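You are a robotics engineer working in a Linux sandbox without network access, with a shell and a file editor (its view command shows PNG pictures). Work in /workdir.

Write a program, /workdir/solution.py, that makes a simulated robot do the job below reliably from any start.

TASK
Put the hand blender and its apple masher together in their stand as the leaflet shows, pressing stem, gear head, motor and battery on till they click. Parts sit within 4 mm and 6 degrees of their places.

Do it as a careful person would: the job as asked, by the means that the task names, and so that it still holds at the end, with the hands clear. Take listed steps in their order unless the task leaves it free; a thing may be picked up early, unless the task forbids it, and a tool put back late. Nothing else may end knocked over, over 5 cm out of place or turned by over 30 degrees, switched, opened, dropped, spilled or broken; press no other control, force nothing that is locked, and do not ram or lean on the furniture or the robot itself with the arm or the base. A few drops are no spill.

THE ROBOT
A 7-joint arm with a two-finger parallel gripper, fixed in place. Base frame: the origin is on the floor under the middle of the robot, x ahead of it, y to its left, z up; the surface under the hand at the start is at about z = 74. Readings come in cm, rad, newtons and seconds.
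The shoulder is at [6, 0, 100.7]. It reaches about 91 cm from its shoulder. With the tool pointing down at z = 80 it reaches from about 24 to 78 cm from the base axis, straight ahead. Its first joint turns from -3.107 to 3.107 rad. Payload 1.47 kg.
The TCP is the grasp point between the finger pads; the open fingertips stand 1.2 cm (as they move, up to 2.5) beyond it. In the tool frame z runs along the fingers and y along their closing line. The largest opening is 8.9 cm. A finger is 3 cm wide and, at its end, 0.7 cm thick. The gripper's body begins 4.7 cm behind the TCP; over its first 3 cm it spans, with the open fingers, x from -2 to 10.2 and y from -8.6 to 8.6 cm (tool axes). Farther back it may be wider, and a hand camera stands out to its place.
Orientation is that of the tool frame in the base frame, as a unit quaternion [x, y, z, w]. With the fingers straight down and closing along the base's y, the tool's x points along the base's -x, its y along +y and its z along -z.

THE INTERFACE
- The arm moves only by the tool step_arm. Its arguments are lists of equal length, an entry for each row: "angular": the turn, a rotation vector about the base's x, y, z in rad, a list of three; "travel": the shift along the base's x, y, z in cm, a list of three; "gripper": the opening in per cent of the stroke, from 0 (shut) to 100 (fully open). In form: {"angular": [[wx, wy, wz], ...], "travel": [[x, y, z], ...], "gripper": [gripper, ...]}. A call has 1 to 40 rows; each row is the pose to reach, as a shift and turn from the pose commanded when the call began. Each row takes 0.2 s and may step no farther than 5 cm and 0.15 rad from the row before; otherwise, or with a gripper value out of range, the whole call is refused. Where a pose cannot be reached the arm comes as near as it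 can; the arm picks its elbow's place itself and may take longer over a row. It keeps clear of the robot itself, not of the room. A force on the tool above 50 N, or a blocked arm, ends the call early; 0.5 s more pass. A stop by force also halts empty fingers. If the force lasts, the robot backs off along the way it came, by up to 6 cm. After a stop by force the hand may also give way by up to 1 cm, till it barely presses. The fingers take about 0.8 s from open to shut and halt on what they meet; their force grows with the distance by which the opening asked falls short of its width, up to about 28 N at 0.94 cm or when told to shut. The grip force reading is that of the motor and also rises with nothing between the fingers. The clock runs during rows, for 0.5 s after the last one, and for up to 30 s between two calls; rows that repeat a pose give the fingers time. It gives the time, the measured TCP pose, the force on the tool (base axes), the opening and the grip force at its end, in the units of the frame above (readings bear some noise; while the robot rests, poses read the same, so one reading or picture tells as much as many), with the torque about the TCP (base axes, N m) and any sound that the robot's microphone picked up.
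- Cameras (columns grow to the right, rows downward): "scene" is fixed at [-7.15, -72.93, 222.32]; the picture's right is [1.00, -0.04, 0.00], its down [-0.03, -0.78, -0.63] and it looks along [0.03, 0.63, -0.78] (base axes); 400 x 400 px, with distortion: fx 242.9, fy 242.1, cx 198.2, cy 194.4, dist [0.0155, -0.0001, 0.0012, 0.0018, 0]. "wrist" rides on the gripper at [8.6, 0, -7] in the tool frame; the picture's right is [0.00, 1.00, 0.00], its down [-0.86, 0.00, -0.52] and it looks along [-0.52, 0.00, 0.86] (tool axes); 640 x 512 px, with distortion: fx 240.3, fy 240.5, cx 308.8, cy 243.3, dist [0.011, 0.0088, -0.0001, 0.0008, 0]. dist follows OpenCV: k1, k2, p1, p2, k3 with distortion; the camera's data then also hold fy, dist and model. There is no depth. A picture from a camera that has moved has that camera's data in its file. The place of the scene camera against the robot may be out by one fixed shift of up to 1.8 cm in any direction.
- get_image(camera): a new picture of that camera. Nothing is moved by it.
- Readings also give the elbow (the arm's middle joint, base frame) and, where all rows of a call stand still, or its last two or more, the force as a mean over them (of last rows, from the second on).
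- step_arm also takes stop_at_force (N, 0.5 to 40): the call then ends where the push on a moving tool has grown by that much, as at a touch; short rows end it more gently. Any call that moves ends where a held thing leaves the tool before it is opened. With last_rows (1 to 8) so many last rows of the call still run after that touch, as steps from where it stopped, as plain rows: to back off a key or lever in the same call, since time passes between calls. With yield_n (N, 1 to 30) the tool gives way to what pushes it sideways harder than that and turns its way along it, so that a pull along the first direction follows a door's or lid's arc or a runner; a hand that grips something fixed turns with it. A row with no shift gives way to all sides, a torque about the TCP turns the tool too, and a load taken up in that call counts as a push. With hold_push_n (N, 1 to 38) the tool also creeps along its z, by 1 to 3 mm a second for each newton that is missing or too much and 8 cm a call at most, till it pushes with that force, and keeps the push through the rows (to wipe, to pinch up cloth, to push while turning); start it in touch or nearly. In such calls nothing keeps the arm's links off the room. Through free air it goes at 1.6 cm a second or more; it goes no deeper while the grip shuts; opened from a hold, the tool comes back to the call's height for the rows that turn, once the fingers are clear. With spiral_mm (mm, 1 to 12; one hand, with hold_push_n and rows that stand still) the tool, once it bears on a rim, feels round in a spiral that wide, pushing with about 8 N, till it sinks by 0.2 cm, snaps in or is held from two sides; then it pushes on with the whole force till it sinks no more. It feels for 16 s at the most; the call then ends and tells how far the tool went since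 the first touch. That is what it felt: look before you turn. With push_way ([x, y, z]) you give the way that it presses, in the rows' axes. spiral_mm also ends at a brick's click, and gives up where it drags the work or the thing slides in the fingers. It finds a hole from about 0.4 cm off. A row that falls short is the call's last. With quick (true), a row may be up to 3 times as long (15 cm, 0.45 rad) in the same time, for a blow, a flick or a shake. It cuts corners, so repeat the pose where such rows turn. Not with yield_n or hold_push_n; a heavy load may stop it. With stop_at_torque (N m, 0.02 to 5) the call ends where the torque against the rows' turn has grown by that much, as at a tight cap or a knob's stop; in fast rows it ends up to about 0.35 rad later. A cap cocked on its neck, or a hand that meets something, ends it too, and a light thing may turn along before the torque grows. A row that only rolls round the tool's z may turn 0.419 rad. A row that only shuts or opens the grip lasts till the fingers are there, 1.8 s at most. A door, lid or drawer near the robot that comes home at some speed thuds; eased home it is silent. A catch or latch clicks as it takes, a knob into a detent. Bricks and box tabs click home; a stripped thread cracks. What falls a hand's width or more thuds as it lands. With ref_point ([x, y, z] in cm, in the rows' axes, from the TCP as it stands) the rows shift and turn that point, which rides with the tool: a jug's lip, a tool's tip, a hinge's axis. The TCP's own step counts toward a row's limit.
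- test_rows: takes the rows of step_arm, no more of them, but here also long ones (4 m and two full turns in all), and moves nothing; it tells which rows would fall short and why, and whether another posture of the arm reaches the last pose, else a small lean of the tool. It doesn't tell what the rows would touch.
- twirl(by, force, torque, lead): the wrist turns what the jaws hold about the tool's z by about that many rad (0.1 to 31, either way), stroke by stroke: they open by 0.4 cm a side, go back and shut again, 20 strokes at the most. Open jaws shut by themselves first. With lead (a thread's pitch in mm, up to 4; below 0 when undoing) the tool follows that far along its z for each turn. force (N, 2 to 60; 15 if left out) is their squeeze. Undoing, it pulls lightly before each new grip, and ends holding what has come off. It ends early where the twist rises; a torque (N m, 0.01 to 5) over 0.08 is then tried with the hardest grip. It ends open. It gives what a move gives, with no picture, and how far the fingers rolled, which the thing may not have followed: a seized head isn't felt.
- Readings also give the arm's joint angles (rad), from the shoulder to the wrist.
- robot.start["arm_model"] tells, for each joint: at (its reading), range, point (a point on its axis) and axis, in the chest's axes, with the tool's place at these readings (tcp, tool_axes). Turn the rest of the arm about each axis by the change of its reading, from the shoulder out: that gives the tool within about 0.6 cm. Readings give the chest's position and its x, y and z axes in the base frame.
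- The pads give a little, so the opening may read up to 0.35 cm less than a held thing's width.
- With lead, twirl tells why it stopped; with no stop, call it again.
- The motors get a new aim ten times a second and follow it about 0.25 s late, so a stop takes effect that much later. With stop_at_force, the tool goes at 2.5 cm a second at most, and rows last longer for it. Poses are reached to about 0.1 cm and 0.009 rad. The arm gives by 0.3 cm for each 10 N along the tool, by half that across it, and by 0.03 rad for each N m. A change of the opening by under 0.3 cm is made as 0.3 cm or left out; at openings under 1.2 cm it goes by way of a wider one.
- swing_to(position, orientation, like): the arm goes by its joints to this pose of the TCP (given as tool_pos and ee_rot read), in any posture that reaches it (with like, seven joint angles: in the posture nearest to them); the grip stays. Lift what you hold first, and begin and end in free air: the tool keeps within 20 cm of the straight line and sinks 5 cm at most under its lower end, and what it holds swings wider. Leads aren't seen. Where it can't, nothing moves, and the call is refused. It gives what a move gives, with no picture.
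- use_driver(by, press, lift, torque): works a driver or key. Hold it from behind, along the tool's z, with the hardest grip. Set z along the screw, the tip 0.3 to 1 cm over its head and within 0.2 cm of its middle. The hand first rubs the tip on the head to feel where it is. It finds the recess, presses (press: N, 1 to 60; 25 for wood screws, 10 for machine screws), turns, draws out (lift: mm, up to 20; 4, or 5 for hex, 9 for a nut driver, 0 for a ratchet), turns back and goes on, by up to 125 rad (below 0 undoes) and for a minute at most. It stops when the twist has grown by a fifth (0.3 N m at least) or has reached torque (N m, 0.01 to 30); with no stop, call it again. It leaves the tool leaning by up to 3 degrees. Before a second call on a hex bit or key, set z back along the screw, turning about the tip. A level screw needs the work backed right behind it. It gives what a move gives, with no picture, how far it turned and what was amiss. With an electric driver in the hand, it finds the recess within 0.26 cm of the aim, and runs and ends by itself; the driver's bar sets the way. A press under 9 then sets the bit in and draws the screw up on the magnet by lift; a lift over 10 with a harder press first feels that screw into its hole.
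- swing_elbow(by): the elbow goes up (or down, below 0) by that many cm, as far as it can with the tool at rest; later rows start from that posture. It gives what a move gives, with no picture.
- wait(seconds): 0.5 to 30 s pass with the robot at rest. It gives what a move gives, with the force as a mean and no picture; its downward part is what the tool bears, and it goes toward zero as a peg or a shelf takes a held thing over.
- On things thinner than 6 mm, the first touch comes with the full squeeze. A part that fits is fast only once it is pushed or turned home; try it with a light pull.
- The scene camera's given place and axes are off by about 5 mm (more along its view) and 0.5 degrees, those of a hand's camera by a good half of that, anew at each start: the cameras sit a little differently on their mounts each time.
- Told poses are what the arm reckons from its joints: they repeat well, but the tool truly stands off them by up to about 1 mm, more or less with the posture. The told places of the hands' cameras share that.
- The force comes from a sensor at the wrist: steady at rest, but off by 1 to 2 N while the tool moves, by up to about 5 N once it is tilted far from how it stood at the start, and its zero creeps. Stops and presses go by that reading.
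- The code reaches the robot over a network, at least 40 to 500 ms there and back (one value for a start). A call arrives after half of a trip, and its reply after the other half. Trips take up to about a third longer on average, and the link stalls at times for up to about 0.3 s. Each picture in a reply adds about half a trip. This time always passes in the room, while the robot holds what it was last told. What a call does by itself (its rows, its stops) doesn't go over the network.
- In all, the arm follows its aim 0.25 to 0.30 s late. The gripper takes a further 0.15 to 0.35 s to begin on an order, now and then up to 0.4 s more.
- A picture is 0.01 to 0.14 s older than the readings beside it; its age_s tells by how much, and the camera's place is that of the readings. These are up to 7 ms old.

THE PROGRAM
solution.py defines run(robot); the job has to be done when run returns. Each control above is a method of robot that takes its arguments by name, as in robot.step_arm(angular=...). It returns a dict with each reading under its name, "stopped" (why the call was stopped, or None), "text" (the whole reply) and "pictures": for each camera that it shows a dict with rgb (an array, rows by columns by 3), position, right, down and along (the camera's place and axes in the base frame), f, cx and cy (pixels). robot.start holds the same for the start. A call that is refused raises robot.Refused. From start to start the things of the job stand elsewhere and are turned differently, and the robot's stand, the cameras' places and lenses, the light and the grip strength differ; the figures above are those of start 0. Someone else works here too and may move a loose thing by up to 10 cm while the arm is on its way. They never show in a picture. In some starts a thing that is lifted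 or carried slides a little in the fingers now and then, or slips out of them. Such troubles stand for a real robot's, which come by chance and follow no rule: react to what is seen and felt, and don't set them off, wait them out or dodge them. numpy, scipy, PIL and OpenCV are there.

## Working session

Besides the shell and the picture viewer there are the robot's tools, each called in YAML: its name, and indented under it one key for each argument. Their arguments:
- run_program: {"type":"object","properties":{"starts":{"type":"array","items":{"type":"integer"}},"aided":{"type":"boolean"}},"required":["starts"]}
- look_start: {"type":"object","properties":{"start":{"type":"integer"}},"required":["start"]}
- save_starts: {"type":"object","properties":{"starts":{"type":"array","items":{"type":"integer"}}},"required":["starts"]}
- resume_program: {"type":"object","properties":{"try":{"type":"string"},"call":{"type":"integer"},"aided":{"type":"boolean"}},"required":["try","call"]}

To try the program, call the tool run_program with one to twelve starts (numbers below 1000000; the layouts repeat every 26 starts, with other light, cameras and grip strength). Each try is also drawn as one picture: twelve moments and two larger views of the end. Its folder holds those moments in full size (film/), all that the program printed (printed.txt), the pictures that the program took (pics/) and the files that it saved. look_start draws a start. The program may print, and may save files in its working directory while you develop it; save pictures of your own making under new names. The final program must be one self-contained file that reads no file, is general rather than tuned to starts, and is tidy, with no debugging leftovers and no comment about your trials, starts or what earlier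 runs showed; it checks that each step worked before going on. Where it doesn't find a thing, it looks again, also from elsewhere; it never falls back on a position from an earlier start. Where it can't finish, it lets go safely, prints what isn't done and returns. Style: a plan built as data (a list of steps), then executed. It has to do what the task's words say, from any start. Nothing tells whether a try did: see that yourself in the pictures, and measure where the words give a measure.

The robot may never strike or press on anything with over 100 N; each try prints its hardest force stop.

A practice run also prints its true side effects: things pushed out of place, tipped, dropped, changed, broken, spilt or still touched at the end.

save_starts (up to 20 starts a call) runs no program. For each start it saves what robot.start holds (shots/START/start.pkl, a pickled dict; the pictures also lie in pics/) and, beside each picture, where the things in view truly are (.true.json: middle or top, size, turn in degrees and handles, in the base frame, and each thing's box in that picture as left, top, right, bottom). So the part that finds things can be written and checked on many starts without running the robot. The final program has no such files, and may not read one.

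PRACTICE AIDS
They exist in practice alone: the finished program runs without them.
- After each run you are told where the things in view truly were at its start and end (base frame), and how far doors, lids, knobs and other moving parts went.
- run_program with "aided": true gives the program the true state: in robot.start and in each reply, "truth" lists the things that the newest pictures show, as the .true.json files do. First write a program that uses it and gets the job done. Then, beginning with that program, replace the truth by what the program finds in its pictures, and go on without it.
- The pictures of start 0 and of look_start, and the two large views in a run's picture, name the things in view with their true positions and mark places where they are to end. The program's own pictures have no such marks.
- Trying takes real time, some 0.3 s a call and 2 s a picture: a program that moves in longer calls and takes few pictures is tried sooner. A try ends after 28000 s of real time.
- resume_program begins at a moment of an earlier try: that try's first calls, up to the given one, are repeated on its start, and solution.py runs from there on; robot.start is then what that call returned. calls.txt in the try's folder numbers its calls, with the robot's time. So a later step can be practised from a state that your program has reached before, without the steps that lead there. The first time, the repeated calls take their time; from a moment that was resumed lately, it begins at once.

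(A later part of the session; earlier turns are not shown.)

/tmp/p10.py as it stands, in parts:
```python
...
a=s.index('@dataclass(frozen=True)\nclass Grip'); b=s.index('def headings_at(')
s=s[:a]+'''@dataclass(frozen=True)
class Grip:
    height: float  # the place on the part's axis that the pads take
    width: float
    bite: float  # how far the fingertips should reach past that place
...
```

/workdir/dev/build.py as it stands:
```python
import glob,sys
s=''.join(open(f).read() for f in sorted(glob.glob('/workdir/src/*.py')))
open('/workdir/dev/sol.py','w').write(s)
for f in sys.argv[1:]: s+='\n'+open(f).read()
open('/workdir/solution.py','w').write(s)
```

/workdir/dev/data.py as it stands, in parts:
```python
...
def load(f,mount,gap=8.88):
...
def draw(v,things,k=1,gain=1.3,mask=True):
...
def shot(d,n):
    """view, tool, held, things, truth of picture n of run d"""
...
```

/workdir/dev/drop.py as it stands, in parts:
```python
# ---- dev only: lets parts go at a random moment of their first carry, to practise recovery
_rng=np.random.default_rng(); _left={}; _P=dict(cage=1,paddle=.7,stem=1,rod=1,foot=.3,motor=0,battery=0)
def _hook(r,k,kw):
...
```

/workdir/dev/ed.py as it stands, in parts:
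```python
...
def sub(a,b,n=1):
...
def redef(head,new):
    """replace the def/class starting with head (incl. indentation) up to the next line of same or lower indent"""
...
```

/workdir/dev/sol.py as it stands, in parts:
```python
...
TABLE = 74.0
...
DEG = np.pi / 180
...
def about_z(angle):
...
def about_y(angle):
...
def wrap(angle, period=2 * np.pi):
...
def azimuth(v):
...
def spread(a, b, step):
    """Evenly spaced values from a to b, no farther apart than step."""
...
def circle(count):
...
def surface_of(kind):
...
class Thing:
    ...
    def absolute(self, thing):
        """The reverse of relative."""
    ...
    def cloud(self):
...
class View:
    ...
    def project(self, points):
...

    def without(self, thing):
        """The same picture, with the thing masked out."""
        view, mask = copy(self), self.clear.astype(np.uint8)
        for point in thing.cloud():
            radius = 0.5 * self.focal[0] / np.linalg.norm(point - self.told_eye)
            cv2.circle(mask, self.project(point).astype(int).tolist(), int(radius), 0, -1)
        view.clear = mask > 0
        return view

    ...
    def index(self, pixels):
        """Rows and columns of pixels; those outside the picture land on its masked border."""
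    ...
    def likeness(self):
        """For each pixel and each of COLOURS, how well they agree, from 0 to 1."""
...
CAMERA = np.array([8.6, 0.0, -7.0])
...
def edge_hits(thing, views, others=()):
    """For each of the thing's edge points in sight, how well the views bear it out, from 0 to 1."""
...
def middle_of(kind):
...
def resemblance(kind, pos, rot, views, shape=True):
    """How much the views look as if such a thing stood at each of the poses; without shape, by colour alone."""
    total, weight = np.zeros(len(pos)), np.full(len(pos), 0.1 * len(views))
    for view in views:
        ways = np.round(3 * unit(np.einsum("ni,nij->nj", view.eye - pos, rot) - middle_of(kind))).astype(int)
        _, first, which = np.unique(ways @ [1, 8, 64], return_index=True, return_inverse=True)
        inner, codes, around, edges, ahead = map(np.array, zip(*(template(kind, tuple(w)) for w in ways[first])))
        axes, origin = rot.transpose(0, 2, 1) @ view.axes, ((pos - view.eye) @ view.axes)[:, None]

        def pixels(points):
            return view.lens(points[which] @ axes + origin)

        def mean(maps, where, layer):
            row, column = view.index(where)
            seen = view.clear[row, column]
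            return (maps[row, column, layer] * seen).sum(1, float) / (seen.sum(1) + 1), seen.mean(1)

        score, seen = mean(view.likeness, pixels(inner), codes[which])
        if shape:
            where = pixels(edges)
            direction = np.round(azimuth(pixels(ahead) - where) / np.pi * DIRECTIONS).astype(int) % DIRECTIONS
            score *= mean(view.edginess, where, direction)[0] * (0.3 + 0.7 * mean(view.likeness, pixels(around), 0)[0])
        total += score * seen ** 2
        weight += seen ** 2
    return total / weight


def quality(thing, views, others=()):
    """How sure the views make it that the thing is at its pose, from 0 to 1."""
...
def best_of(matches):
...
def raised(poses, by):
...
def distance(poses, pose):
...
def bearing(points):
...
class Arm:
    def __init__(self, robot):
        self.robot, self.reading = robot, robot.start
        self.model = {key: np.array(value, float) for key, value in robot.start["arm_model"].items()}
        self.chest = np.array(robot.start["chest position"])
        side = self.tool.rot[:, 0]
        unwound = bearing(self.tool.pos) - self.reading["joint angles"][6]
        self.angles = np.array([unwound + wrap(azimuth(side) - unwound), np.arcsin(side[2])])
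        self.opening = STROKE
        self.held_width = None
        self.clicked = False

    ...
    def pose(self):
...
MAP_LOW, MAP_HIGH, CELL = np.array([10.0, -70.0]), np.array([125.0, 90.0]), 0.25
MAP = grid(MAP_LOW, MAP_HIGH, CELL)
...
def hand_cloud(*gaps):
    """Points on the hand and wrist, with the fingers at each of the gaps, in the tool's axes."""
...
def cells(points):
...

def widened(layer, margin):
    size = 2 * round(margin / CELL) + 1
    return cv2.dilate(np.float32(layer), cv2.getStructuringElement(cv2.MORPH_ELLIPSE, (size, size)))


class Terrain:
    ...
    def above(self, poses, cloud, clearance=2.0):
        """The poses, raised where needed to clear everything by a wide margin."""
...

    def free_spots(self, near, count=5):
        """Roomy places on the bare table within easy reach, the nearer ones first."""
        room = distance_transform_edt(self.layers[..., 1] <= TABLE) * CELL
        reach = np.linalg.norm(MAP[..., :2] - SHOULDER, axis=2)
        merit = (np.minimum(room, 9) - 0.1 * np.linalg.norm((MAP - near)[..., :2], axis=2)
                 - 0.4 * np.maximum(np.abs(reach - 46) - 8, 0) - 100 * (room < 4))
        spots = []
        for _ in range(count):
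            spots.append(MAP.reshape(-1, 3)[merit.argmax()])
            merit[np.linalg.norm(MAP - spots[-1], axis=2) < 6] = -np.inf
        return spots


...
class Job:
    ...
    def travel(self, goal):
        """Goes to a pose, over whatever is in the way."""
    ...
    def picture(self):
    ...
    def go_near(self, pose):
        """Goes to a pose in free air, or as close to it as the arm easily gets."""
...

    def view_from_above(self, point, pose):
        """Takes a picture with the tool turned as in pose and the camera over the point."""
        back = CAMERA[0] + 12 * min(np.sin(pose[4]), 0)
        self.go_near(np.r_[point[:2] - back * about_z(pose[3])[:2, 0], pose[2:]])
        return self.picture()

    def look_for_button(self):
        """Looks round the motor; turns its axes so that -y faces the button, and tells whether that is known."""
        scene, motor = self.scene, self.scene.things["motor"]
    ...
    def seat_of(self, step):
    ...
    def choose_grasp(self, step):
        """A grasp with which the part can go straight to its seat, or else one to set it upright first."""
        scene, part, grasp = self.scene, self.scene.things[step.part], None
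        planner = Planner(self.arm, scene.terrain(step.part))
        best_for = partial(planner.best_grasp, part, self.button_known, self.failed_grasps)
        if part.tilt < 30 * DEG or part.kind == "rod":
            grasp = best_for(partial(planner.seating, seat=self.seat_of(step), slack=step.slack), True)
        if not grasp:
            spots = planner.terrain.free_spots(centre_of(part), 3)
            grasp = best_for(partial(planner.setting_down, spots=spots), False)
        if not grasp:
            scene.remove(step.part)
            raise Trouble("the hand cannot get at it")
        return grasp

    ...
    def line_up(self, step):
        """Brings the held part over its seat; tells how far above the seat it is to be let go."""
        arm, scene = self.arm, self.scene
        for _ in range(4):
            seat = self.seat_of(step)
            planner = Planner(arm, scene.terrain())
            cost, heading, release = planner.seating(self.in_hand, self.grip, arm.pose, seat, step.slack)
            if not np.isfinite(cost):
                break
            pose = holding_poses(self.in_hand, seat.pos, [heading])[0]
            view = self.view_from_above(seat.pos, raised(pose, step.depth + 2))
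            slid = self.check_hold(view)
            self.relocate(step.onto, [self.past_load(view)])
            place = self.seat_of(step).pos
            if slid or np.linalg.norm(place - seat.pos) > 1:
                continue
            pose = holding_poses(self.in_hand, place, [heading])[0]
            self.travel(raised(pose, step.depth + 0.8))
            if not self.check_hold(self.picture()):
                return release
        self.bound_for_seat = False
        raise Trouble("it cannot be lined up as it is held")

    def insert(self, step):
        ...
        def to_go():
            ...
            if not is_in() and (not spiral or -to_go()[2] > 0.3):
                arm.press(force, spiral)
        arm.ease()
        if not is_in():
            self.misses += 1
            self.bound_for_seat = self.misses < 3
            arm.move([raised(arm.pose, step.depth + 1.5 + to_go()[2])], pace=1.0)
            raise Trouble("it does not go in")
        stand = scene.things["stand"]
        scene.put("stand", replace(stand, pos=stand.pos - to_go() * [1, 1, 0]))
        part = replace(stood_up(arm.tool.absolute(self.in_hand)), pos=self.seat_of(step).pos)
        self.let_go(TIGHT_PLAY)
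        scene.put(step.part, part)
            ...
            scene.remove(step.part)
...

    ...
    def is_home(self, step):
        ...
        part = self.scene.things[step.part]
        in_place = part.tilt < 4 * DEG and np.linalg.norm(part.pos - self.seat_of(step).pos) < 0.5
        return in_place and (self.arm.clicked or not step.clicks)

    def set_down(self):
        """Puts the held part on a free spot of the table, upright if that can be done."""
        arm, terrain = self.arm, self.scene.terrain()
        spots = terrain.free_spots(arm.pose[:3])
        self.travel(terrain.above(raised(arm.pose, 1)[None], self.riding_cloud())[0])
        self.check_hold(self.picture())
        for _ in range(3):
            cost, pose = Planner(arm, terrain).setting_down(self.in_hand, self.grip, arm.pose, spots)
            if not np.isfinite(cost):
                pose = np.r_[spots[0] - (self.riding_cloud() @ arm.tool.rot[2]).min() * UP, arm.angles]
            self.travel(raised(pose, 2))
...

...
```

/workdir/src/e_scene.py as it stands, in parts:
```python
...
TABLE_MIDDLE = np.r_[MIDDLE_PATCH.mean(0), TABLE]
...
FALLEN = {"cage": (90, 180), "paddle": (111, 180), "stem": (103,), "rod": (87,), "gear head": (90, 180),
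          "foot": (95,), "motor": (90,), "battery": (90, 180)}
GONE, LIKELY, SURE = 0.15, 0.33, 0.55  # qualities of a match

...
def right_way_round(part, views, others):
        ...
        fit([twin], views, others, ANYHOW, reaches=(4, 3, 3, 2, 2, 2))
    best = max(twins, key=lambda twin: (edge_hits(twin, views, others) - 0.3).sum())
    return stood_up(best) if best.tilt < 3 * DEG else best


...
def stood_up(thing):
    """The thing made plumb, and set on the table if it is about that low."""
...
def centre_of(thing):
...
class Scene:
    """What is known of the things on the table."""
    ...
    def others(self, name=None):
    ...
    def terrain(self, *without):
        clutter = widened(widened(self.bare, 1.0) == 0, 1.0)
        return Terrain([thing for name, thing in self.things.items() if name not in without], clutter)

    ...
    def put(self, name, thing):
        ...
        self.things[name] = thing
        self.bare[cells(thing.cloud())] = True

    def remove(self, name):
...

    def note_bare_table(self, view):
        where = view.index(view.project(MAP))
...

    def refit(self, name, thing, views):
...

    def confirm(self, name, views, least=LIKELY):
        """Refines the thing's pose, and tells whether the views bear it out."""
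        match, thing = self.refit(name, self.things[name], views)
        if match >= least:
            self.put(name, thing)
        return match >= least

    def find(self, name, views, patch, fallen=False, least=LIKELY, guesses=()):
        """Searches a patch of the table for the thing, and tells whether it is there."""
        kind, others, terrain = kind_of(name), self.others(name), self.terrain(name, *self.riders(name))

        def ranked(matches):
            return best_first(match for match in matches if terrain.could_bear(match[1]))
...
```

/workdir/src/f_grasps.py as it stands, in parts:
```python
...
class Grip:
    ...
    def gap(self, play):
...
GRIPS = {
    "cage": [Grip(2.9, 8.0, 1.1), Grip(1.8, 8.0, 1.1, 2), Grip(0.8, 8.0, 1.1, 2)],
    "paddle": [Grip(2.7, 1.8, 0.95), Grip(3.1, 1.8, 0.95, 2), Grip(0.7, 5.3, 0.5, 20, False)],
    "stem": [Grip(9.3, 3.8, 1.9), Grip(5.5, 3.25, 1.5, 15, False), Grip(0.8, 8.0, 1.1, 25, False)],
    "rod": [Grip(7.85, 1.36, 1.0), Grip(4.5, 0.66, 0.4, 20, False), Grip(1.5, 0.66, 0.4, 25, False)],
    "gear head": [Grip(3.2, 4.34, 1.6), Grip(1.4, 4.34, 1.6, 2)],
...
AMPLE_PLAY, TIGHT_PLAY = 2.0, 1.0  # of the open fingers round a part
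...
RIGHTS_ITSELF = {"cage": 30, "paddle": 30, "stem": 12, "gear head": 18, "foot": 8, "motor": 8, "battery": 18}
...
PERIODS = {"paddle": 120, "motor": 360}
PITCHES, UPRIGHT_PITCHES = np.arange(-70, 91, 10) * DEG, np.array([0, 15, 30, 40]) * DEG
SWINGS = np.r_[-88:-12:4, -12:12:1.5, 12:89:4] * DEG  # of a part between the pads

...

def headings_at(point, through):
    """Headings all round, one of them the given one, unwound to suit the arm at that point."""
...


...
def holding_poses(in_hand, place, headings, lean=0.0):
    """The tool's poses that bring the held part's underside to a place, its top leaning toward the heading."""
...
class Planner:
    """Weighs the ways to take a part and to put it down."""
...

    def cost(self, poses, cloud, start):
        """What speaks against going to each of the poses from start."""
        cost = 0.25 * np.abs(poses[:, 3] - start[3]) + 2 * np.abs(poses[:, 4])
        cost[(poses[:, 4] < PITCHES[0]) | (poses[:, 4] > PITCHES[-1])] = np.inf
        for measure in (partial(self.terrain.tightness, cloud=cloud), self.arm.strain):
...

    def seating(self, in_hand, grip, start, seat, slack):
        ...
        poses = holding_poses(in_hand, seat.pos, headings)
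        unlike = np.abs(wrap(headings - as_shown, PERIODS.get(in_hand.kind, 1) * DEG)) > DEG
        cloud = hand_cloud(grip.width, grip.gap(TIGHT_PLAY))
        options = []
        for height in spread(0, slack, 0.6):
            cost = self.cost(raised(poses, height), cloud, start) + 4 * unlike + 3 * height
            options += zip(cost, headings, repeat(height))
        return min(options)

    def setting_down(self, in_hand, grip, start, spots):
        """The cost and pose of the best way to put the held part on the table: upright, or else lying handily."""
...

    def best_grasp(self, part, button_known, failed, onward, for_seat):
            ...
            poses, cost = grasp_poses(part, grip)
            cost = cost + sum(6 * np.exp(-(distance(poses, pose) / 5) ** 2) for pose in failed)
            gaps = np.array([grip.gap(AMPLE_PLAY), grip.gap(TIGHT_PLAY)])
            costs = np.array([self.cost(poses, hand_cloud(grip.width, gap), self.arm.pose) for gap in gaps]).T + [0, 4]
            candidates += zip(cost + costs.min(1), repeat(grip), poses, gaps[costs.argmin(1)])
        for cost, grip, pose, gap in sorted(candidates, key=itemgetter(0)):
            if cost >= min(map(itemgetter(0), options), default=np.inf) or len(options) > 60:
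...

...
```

```bash
cd /workdir && grep -n -B12 -A3 "fingers touched" runs/017_start20/log.txt | cut -c1-210 | head -90; echo; grep -h -A8 "choose_grasp.* h \(7.85\|4.5\|1.5\) " runs/01[67]*/log.txt | grep -E "choose_grasp \[ *[-0-9.]+ +[-0-9.]+ +7[67]|step_ .*, 7[67]\.[0-9]*\]" | cut -c1-200
```

```text
145-165  358.1  !! it slipped out of the fingers
146-167  360.5 seek first rod
147-173  372.7   refit first rod v3 q 0.10 [65.46  5.01 82.56] d [ 0.09  0.14 -0.  ] err [12.26  3.81  8.06] tilt 0.0/0 
148-173  372.7  find first rod v3 q 0.76 [56.01  2.27 74.64] ax [ 0.11 -0.99  0.03] err [ 0.1  -0.    0.15] tilt 88.5/87 [3.9s]
149-179  389.2   refit first rod v3 q 0.70 [56.01  2.29 74.64] d [ 0.    0.02 -0.  ] err [0.09 0.02 0.15] tilt 88.5/87 [0.8s]
150-179  389.2  find first rod v3 q 0.72 [55.99  2.28 74.43] ax [ 0.11 -0.99  0.05] err [0.08 0.01 0.05] tilt 87.0/87 [3.3s]
151-179  389.2 pick FIRST ROD
152-179  389.2  choose_grasp [ 56.89  -5.51  76.68 -83.39   0.  ] h 7.85 o 3.4 seat True q [-0.72  0.23  0.78  2.01 -0.19  0.98 -1.52] 
153-181  399.7  refit first rod v1 q 0.73 [56.05  2.24 74.43] d [ 0.06 -0.04  0.  ] err [ 0.1  -0.03  0.05] tilt 87.0/87 
154-183  402.8  refit first rod v1 q 0.73 [55.98  2.29 74.43] d [-0.07  0.05 -0.  ] err [0.05 0.02 0.05] tilt 87.0/87 
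155-183  402.8  refit first rod v2 q 0.72 [56.    2.26 74.43] d [-0.04  0.03  0.  ] err [ 0.07 -0.    0.05] tilt 87.0/87 
156-184  405.5  . step_ {'stop_at_force': 4.0} [56.91, -5.47, 77.18] F [-0.1, 0.4, 0.2] gap 3.44 row 8: the force on the tool changed by as much a 
157:185  406.7  !! the fingers touched something on their way down
158-185  406.7 seek first rod
159-191  418.9   refit first rod v3 q 0.10 [65.46  4.95 82.56] d [ 0.09  0.08 -0.  ] err [12.26  3.75  8.06] tilt 0.0/0 
160-191  418.9  find first rod v3 q 0.77 [56.    2.26 74.69] ax [ 0.12 -0.99  0.02] err [ 0.11 -0.01  0.16] tilt 89.1/87 [2.2s]
161-197  432.6   refit first rod v3 q 0.75 [56.04  2.28 74.69] d [ 0.04  0.02 -0.  ] err [0.11 0.01 0.16] tilt 89.1/87 [0.9s]
162-197  432.6  find first rod v3 q 0.78 [56.02  2.27 74.47] ax [ 0.11 -0.99  0.05] err [0.1  0.   0.08] tilt 87.3/87 [3.9s]
163-197  432.6 pick FIRST ROD
164-197  432.6  choose_grasp [ 56.9   -5.52  76.69 -83.55   0.  ] h 7.85 o 3.4 seat True q [-0.18  0.24  0.08  2.02 -0.03  0.88  1.37] 
165-199  439.4  refit first rod v1 q 0.77 [56.03  2.25 74.47] d [ 0.01 -0.02  0.  ] err [ 0.11 -0.02  0.08] tilt 87.3/87 
166-201  442.5  refit first rod v1 q 0.70 [56.02  2.36 74.47] d [-0.    0.11 -0.  ] err [0.1  0.09 0.08] tilt 87.3/87 
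167-201  442.5  refit first rod v2 q 0.71 [56.03  2.3  74.48] d [-0.    0.05  0.  ] err [0.1  0.03 0.08] tilt 87.3/87 
168-202  445.3  . step_ {'stop_at_force': 4.0} [56.92, -5.49, 77.19] F [-0.6, -0.2, 0.3] gap 3.32 row 8: the force on the tool changed by as much a 
169:203  446.5  !! the fingers touched something on their way down
170-203  446.5 seek first rod
171-209  458.6   refit first rod v3 q 0.10 [65.48  4.99 82.56] d [ 0.11  0.12 -0.  ] err [12.28  3.79  8.06] tilt 0.0/0 
172-209  458.6  find first rod v3 q 0.78 [56.05  2.3  74.55] ax [ 0.11 -0.99  0.04] err [0.13 0.03 0.14] tilt 87.4/87 [2.1s]

179  389.2  choose_grasp [ 56.89  -5.51  76.68 -83.39   0.  ] h 7.85 o 3.4 seat True q [-0.72  0.23  0.78  2.01 -0.19  0.98 -1.52] 
184  405.5  . step_ {'stop_at_force': 4.0} [56.91, -5.47, 77.18] F [-0.1, 0.4, 0.2] gap 3.44 row 8: the force on the tool changed by as much a 
197  432.6  choose_grasp [ 56.9   -5.52  76.69 -83.55   0.  ] h 7.85 o 3.4 seat True q [-0.18  0.24  0.08  2.02 -0.03  0.88  1.37] 
202  445.3  . step_ {'stop_at_force': 4.0} [56.92, -5.49, 77.19] F [-0.6, -0.2, 0.3] gap 3.32 row 8: the force on the tool changed by as much a 
215  472.3  choose_grasp [ 56.94  -5.86  76.89 -83.46 -10.  ] h 7.85 o 3.4 seat True q [ 0.1   0.25 -0.21  2.01  0.07  0.89  1.31] 
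220  482.8  . step_ {'stop_at_force': 4.0} [57.01, -5.88, 77.17] F [0.1, 0.1, 0.3] gap 3.32 row 7: the force on the tool changed by as much a 
357  776.2  choose_grasp [ 55.06 -17.61  76.71 -64.39   0.  ] h 7.85 o 3.4 seat True q [-0.55  0.15  0.31  2.15 -0.07  0.85 -2.22] 
362  792.2  . step_ {'stop_at_force': 4.0} [55.05, -17.59, 76.7] F [-0.4, 0.4, -0.1] gap 3.36  
198  456.1  choose_grasp [ 73.12  -3.7   77.45 -12.09   0.  ] h 4.5 o 2.7 seat False q [-0.04  0.91 -0.05  0.92  0.04  1.32  0.15] 
203  467.2  . step_ {'stop_at_force': 4.0} [73.2, -3.68, 77.45] F [0.7, -0.3, 0.4] gap 2.64  
223  511.8  choose_grasp [ 57.79  14.7   76.85 108.36   0.  ] h 7.85 o 3.4 seat False q [-0.26  0.43  0.74  1.87 -0.35  0.97 -1.24] [0.5s]
228  522.8  . step_ {'stop_at_force': 4.0} [57.77, 14.63, 76.83] F [0.7, -0.4, 0.2] gap 3.33  
250  571.9  choose_grasp [ 52.81  18.03  76.83 -65.55   0.  ] h 7.85 o 3.4 seat True q [ 0.48 -0.2   0.02  2.06  0.01  1.28 -1.5 ] 
255  585.0  . step_ {'stop_at_force': 4.0} [52.78, 18.0, 76.77] F [0.7, 0.0, 0.4] gap 3.36  
```

```bash
cd /workdir && cat > /tmp/v.py <<'E'
exec(open('/workdir/dev/data.py').read())
d='runs/017_start20'
ims=[]
for n in (181,183):
    v,tool,held,things,truth=shot(d,n); ims.append(draw(v,list(things.values()),1)); print(tool.pos)
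for k,t in things.items(): print(k,t.pos)
for t in truth: print(t['name'],t['centre'],t['foot_top_z'])
Image.fromarray(np.hstack(ims)).save('/tmp/a.png')
E
python3 /tmp/v.py; grep -E "^ *(184|185|220)\b" runs/017_start20/calls.txt | cut -c1-600
```

```text
[55.46  6.47 93.03]
[56.89 -5.5  79.73]
leaflet [81.503 -8.93  74.038]
stand [65.623 -0.262 74.01 ]
gear head [68.562 19.489 74.036]
holder [53.168  4.149 74.043]
motor [51.514 21.92  73.996]
battery [ 40.454 -15.97   73.984]
foot [71.679 28.168 73.992]
second rod [53.188  1.149 74.543]
cage [65.453  4.984 75.413]
paddle [65.373  4.828 75.813]
stem [65.373  4.874 78.413]
first rod [56.048  2.237 74.426]
blender stand [65.2, -0.4, 75.9] [74.0, 77.8]
mashing cage [65.3, 4.9, 77.2] [75.4, 79.0]
mashing paddle [65.9, 5.1, 77.5] [75.8, 79.2]
drive rod [56.4, -2.0, 74.6] [73.5, 75.6]
blending foot [71.7, 28.2, 81.0] [74.0, 88.1]
drive rod [53.2, 1.2, 78.7] [74.5, 83.0]
masher stem [65.3, 4.9, 84.1] [78.4, 89.7]
gear head [68.7, 19.9, 76.6] [74.0, 79.2]
motor unit [51.5, 21.9, 80.0] [74.0, 86.0]
battery pack [40.4, -15.9, 76.3] [74.0, 78.7]
rod holder [53.1, 4.2, 75.6] [74.0, 77.2]
leaflet [90.7, -8.6, 87.3] [74.0, 100.5]
screw band [55.5, 38.3, 75.0] [74.0, 76.1]
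184 405.5 s step_arm
185 406.7 s step_arm
220 482.8 s step_arm
```

View /tmp/a.png

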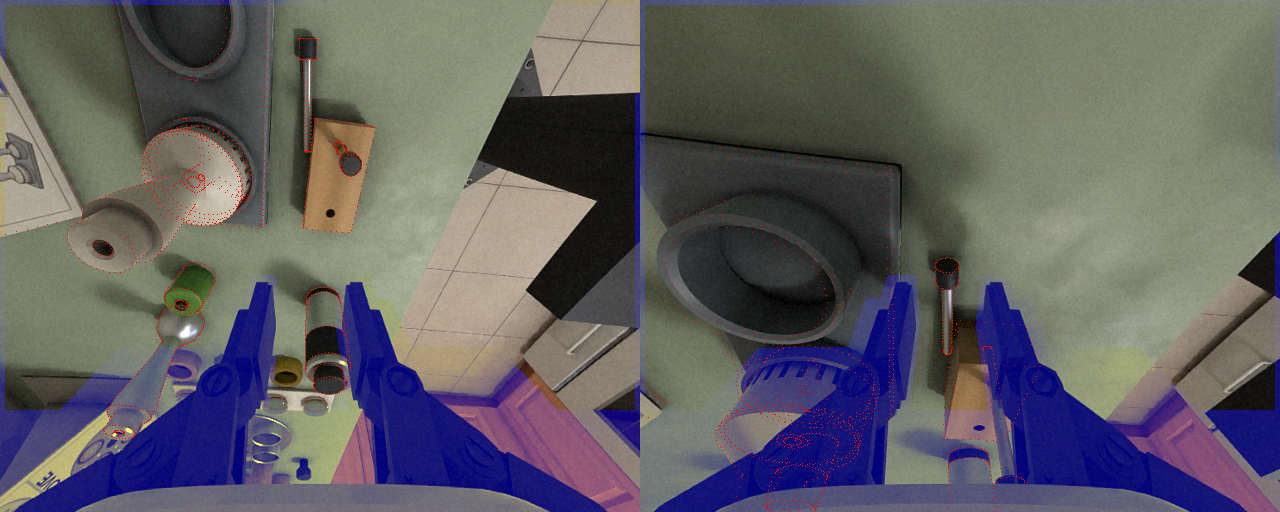

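```bash
cd /workdir && cat > /tmp/e.py <<'E'
exec(open('/workdir/dev/ed.py').read())
# 1
sub('''        stand = scene.things["stand"]
        scene.put("stand", replace(stand, pos=stand.pos - to_go() * [1, 1, 0]))
        part = replace(stood_up(arm.tool.absolute(self.in_hand)), pos=self.seat_of(step).pos)
''','''        part = replace(stood_up(arm.tool.absolute(self.in_hand)), pos=seat - to_go() * [1, 1, 0])
''')
sub('''        in_place = part.tilt < 4 * DEG and np.linalg.norm(part.pos - self.seat_of(step).pos) < 0.5
''','''        in_place = part.tilt < 4 * DEG and np.linalg.norm((part.pos - self.seat_of(step).pos) * [1, 1, 2]) < 0.8
''')
redef('    def confirm(','''
    def confirm(self, name, views, least=LIKELY):
        """Refines the thing's pose, and tells whether the views bear it out."""
        was = self.things[name]
        matches = [self.refit(name, was, views)]
        if matches[0][0] < SURE:  # the fit may have caught on a neighbouring edge
            matches += [self.refit(name, replace(was, pos=was.pos + shift), views) for shift in 0.45 * circle(6)]
        match, thing = best_of(matches)
        if match >= least:
            self.put(name, thing)
        return match >= least
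''')
sub('GONE, LIKELY, SURE = 0.15, 0.33, 0.55','GONE, LIKELY, SURE = 0.15, 0.33, 0.58')
# 2
sub('''            view = self.view_from_above(seat.pos, raised(pose, step.depth + 2))
''','''            view = self.view_from_above(seat.pos, raised(pose, step.depth + 2))
''')
redef('    def view_from_above(','''
    def view_from_above(self, point, pose):
        """Takes a picture with the camera over the point and the tool about as high and as turned as in pose."""
        pitch = np.clip(pose[4], -20 * DEG, 40 * DEG)
        back = CAMERA[0] + 12 * min(np.sin(pitch), 0)
        self.go_near(np.r_[point[:2] - back * about_z(pose[3])[:2, 0], pose[2:4], pitch])
        return self.picture()
''')
sub('''+ 2 * np.abs(poses[:, 4])
''','''+ 1.5 * np.abs(poses[:, 4]) + poses[:, 4] ** 2
''')
# 3
sub('''            costs = np.array([self.cost(poses, hand_cloud(grip.width, gap), self.arm.pose) for gap in gaps]).T + [0, 4]
''','''            costs = np.array([self.cost(poses, hand_cloud(grip.width, gap), self.arm.pose) for gap in gaps]).T
            costs += np.roll([0, 4], len(failed))
''')
# 4
redef('    def without(','''
    def without(self, *things):
        """The same picture, with the things masked out."""
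        view, mask = copy(self), self.clear.astype(np.uint8)
        points = np.vstack([thing.cloud() for thing in things])
        radii = 0.5 * self.focal[0] / np.linalg.norm(points - self.eye, axis=1)
        for pixel, radius in zip(self.project(points).astype(int).tolist(), radii):
            cv2.circle(mask, pixel, int(radius), 0, -1)
        view.clear = mask > 0
        return view
''')
redef('    def note_bare_table(','''
    def note_bare_table(self, views):
        votes = np.zeros(self.bare.shape)
        for view in views:
            where = view.index(view.project(MAP))
            votes += view.without(*self.others()).clear[where] * ((view.likeness[(*where, 0)] > 0.3) - 0.65)
        self.bare |= votes > 0
''')
sub('''        for view in views:
            scene.note_bare_table(view)
''','''        scene.note_bare_table(views)
''')
sub('''        self.bare[cells(thing.cloud())] = True
''','''        self.bare[cells(thing.cloud()[:, None] + circle(16))] = True
''')
sub('clutter = widened(widened(self.bare, 1.0) == 0, 1.0)','clutter = widened(widened(self.bare, CELL) == 0, CELL)')
# 6
sub('''    best = max(twins, key=lambda twin: (edge_hits(twin, views, others) - 0.3).sum())
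''','''    least = 0.8 * quality(twins[0], views, others)
    twins = [twin for twin in twins if quality(twin, views, others) >= least]
    best = max(twins, key=lambda twin: (edge_hits(twin, views, others) - 0.3).sum())
''')
E
python3 /tmp/e.py; cat > /tmp/v.py <<'E'
exec(open('/workdir/dev/data.py').read())
ims=[]
for d in ['017_start20','017_start21','017_start22','017_start23','016_start16','016_start17','016_start18','015_start0']:
    d='runs/'+d; A=pickle.load(open(d+'/tr.pkl','rb')); K=sorted(A)
    S=[shot(d,k) for k in K[:10]]; V=[s[0] for s in S[:9]]
    for v in V: v.mount=S[9][0].mount
    sc=Scene()
    for k,t in S[9][3].items(): sc.put(k,t)
    t0=time.time(); sc.note_bare_table(V); T=sc.terrain(); print(time.time()-t0)
    im=np.zeros((*MAP.shape[:2],3),'uint8'); im[...,0]=255*(T.layers[...,0]>TABLE); im[...,1]=120*(T.layers[...,1]>TABLE); im[...,2]=255*~sc.bare
    for s in T.free_spots(TABLE_MIDDLE,6): cv2.circle(im,[int(c) for c in cells(s)[::-1]],4,(255,255,0),-1)
    ims.append(im[30:330,60:500][::-1,::-1])
Image.fromarray(np.vstack([np.hstack(ims[:3]),np.hstack(ims[3:6]),np.hstack(ims[5:8])])).save('/tmp/a.png')
E
python3 /tmp/v.py
```

```text
2.1974308490753174
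2.0558032989501953
2.1742961406707764
2.2193007469177246
2.166095018386841
2.0948219299316406
2.2239205837249756
2.233625650405884
```

View /tmp/a.png

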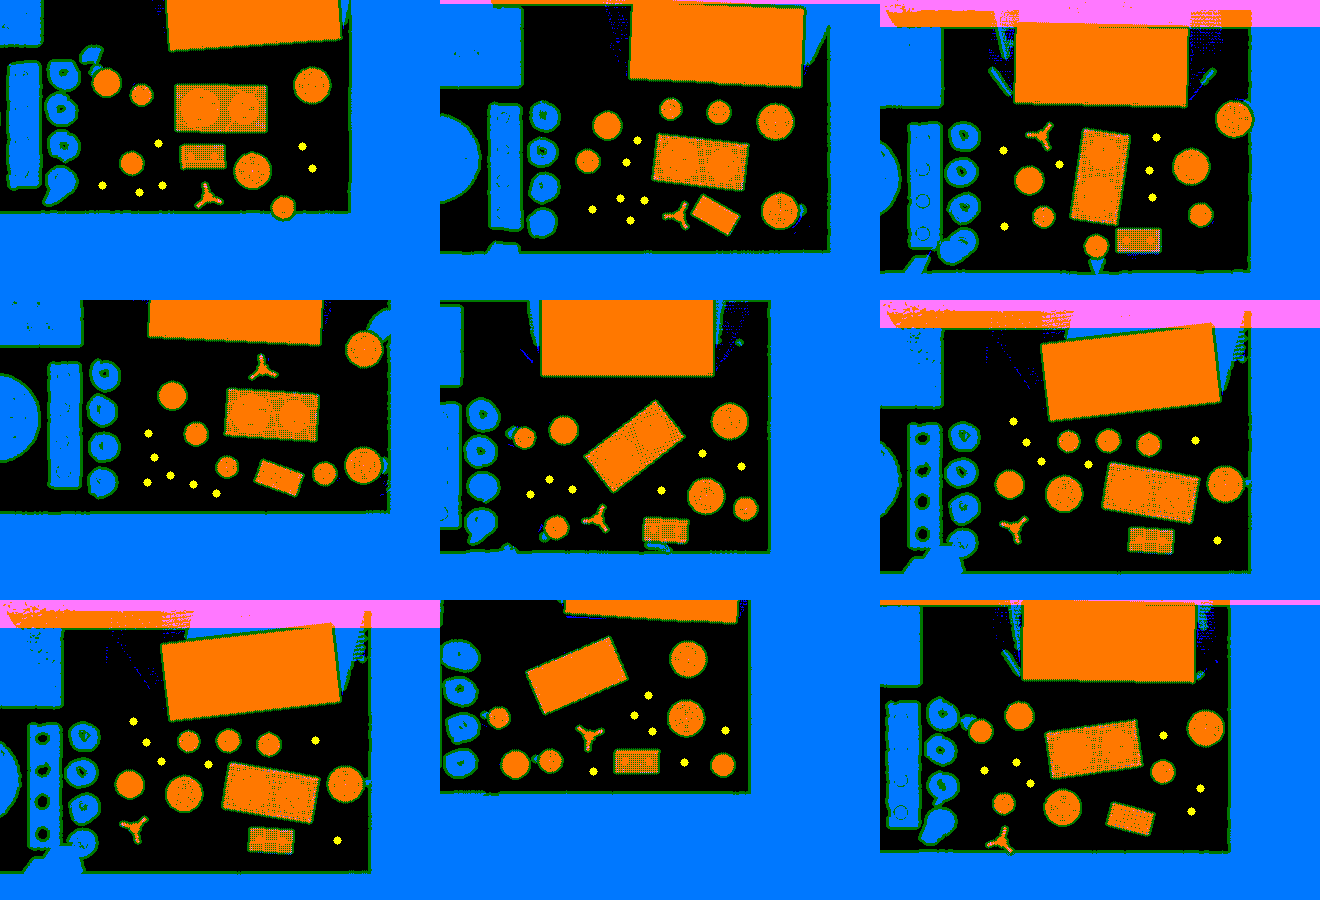

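```bash
cd /workdir && cat > /tmp/e.py <<'E'
exec(open('/workdir/dev/ed.py').read())
redef('def widened(','''
def widened(layer, margin):
    steps = spread(-margin, margin, CELL)
    return cv2.dilate(np.float32(layer), np.uint8(np.hypot(steps, steps[:, None]) < margin + CELL / 2))
''')
sub('def free_spots(self, near, count=5):','def free_spots(self, near, count=6):')
redef('    def setting_down(','''
    def rests(self, kind, near):
        """Ways to leave a part on a free spot of the table, upright or else lying handily.

        Each is a row: the place of its underside, the way it leans, its lean and what speaks against it.
        """
        leans = {FALLEN[kind][0]: 20, 55: 55, **({0: 0, RIGHTS_ITSELF[kind]: 4} if kind in RIGHTS_ITSELF else {})}
        grip, rows = GRIPS[kind][0], []
        for rank, spot in enumerate(self.terrain.free_spots(near)):
            ways = headings_at(spot, bearing(spot))[::2]
            necks = spot + about_z(ways) @ [grip.height - middle_of(kind)[2], 0, 4]
            regrasps = np.vstack([np.c_[necks, unwound(ways + turned, spot), 0 * ways + pitch]
                                  for turned, pitch in [(0, -40 * DEG), (np.pi, 40 * DEG)]])
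            awkward = self.cost(regrasps, hand_cloud(grip.gap(AMPLE_PLAY))).reshape(2, -1).min(0).clip(0, 30)
            for lean, cost in leans.items():
                rot = about_y(lean * DEG)
                shift = np.r_[-(rot @ middle_of(kind))[:2], -(surface_of(kind)[0] @ rot[2]).min() if lean else 0]
                rows.append(np.c_[spot + about_z(ways) @ shift, ways, 0 * ways + lean * DEG,
                                  cost + 0.3 * rank + awkward * (lean > 45)])
        return np.vstack(rows)

    def setting_down(self, in_hand, grip, start, rests):
        """The cost and pose of the best way to bring the held part to one of the rests."""
        places, (ways, leans, costs) = rests[:, :3], rests[:, 3:].T
        poses = np.vstack([holding_poses(in_hand, places, unwound(ways + turned, places), side * leans)
                           for turned, side in [(0, 1), (np.pi, -1)]])
        costs = self.cost(poses, hand_cloud(grip.width, grip.gap(AMPLE_PLAY))) + np.tile(costs, 2)
        costs += TURNING_COST * np.abs(poses[:, 3] - start[3])
        return costs.min(), poses[costs.argmin()]
''')
redef('    def cost(self, poses','''
    def cost(self, poses, cloud):
        """What speaks against each of the poses."""
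        pitch = poses[:, 4]
        cost = np.where((pitch < PITCHES[0]) | (pitch > PITCHES[-1]), np.inf, 1.5 * np.abs(pitch) + pitch ** 2)
        for measure in (partial(self.terrain.tightness, cloud=cloud), self.arm.strain):
            left = np.isfinite(cost)
            if left.any():
                cost[left] += measure(poses[left])
        return cost
''')
sub('''        unlike = np.abs(wrap(headings - as_shown, PERIODS.get(in_hand.kind, 1) * DEG)) > DEG
''','''        unlike = np.abs(wrap(headings - as_shown, PERIODS.get(in_hand.kind, 1) * DEG)) > DEG
        turning = 4 * unlike + TURNING_COST * np.abs(headings - start[3])
''')
sub('''            cost = self.cost(raised(poses, height), cloud, start) + 4 * unlike + 3 * height
            options += zip(cost, headings, repeat(height))
''','''            options += zip(self.cost(raised(poses, height), cloud) + turning + 3 * height, headings, repeat(height))
''')
sub('''            cost = cost + sum(6 * np.exp(-(distance(poses, pose) / 5) ** 2) for pose in failed)
''','''            cost += TURNING_COST * np.abs(poses[:, 3] - self.arm.pose[3])
            cost += sum(6 * np.exp(-(distance(poses, pose) / 5) ** 2) for pose in failed)
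''')
sub('hand_cloud(grip.width, gap), self.arm.pose) for gap','hand_cloud(grip.width, gap)) for gap')
sub('''SWINGS = ''','''TURNING_COST = 0.25  # for each rad of heading
SWINGS = ''')
redef('def headings_at(','''
def unwound(headings, points):
    """The same headings, less the whole turns that do not suit the arm at those points."""
    return bearing(points) + wrap(headings - bearing(points))


def headings_at(point, through):
    """Headings all round, one of them the given one."""
    return unwound(through + np.arange(24) * 15 * DEG, point)
''')
sub('''            spots = planner.terrain.free_spots(centre_of(part), 3)
            grasp = best_for(partial(planner.setting_down, spots=spots), False)
''','''            grasp = best_for(partial(planner.setting_down, rests=planner.rests(part.kind, centre_of(part))), False)
''')
sub('''        arm, terrain = self.arm, self.scene.terrain()
        spots = terrain.free_spots(arm.pose[:3])
        self.travel(terrain.above(''','''        arm, planner = self.arm, Planner(self.arm, self.scene.terrain())
        rests = planner.rests(self.in_hand.kind, arm.pose[:3])
        self.travel(planner.terrain.above(''')
sub('''Planner(arm, terrain).setting_down(self.in_hand, self.grip, arm.pose, spots)''','''planner.setting_down(self.in_hand, self.grip, arm.pose, rests)''')
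sub('''np.r_[spots[0] - (self''','''np.r_[rests[0, :3] - (self''')
sub('''        unwound = bearing(self.tool.pos) - self.reading["joint angles"][6]
        self.angles = np.array([unwound + wrap(azimuth(side) - unwound), np.arcsin(side[2])])
''','''        rough = bearing(self.tool.pos) - self.reading["joint angles"][6]
        self.angles = np.array([rough + wrap(azimuth(side) - rough), np.arcsin(side[2])])
''')
E
python3 /tmp/e.py; python3 dev/build.py dev/wrap.py; python3 dev/lint.py; sed -i 's/cage=1,paddle=.7,stem=1,rod=1,foot=.3,motor=0,battery=0/cage=.5,paddle=.5,stem=.5,rod=.25,foot=.4,motor=.3,battery=.3/' dev/drop.py; cat dev/rep.py
```

```text
undefined set() unused set() long [] 1645
import sys,glob,re,pickle,numpy as np
NM={'blender stand':'stand','mashing cage':'cage','mashing paddle':'paddle','drive rod':'rod','blending foot':'foot','masher stem':'stem','gear head':'gear','motor unit':'motor','battery pack':'battery'}
pat=sys.argv[2] if len(sys.argv)>2 else r'SLID|!!|spiral|NOT FOUND|thud|reach|Error|left the'
for d in sorted(glob.glob('/workdir/runs/'+sys.argv[1]+'*'),key=lambda d:int(d.split('start')[-1])):
    L=open(d+'/log.txt').read().split('\n'); cur=''
    print('==',d.split('/')[-1],'clicks',[re.search(r"n': (\d+)",l).group(1) if 'push' in l else '-' for l in L if 'snap' in l])
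    for l in L:
        m=re.search(r'(pick|insert|seek|set_down|press_home) (.*)',l)
        if m: cur=m.group(1)[:3]+':'+m.group(2)[:6].lower()
        if re.search(pat,l): print(' ',cur,re.sub(r'\[ ','[',re.sub(' +',' ',l)).replace(' 0.',' .').replace('-0.','-.').replace('[0.','[.').replace('the tool went since the first touch','went')[:190])
```

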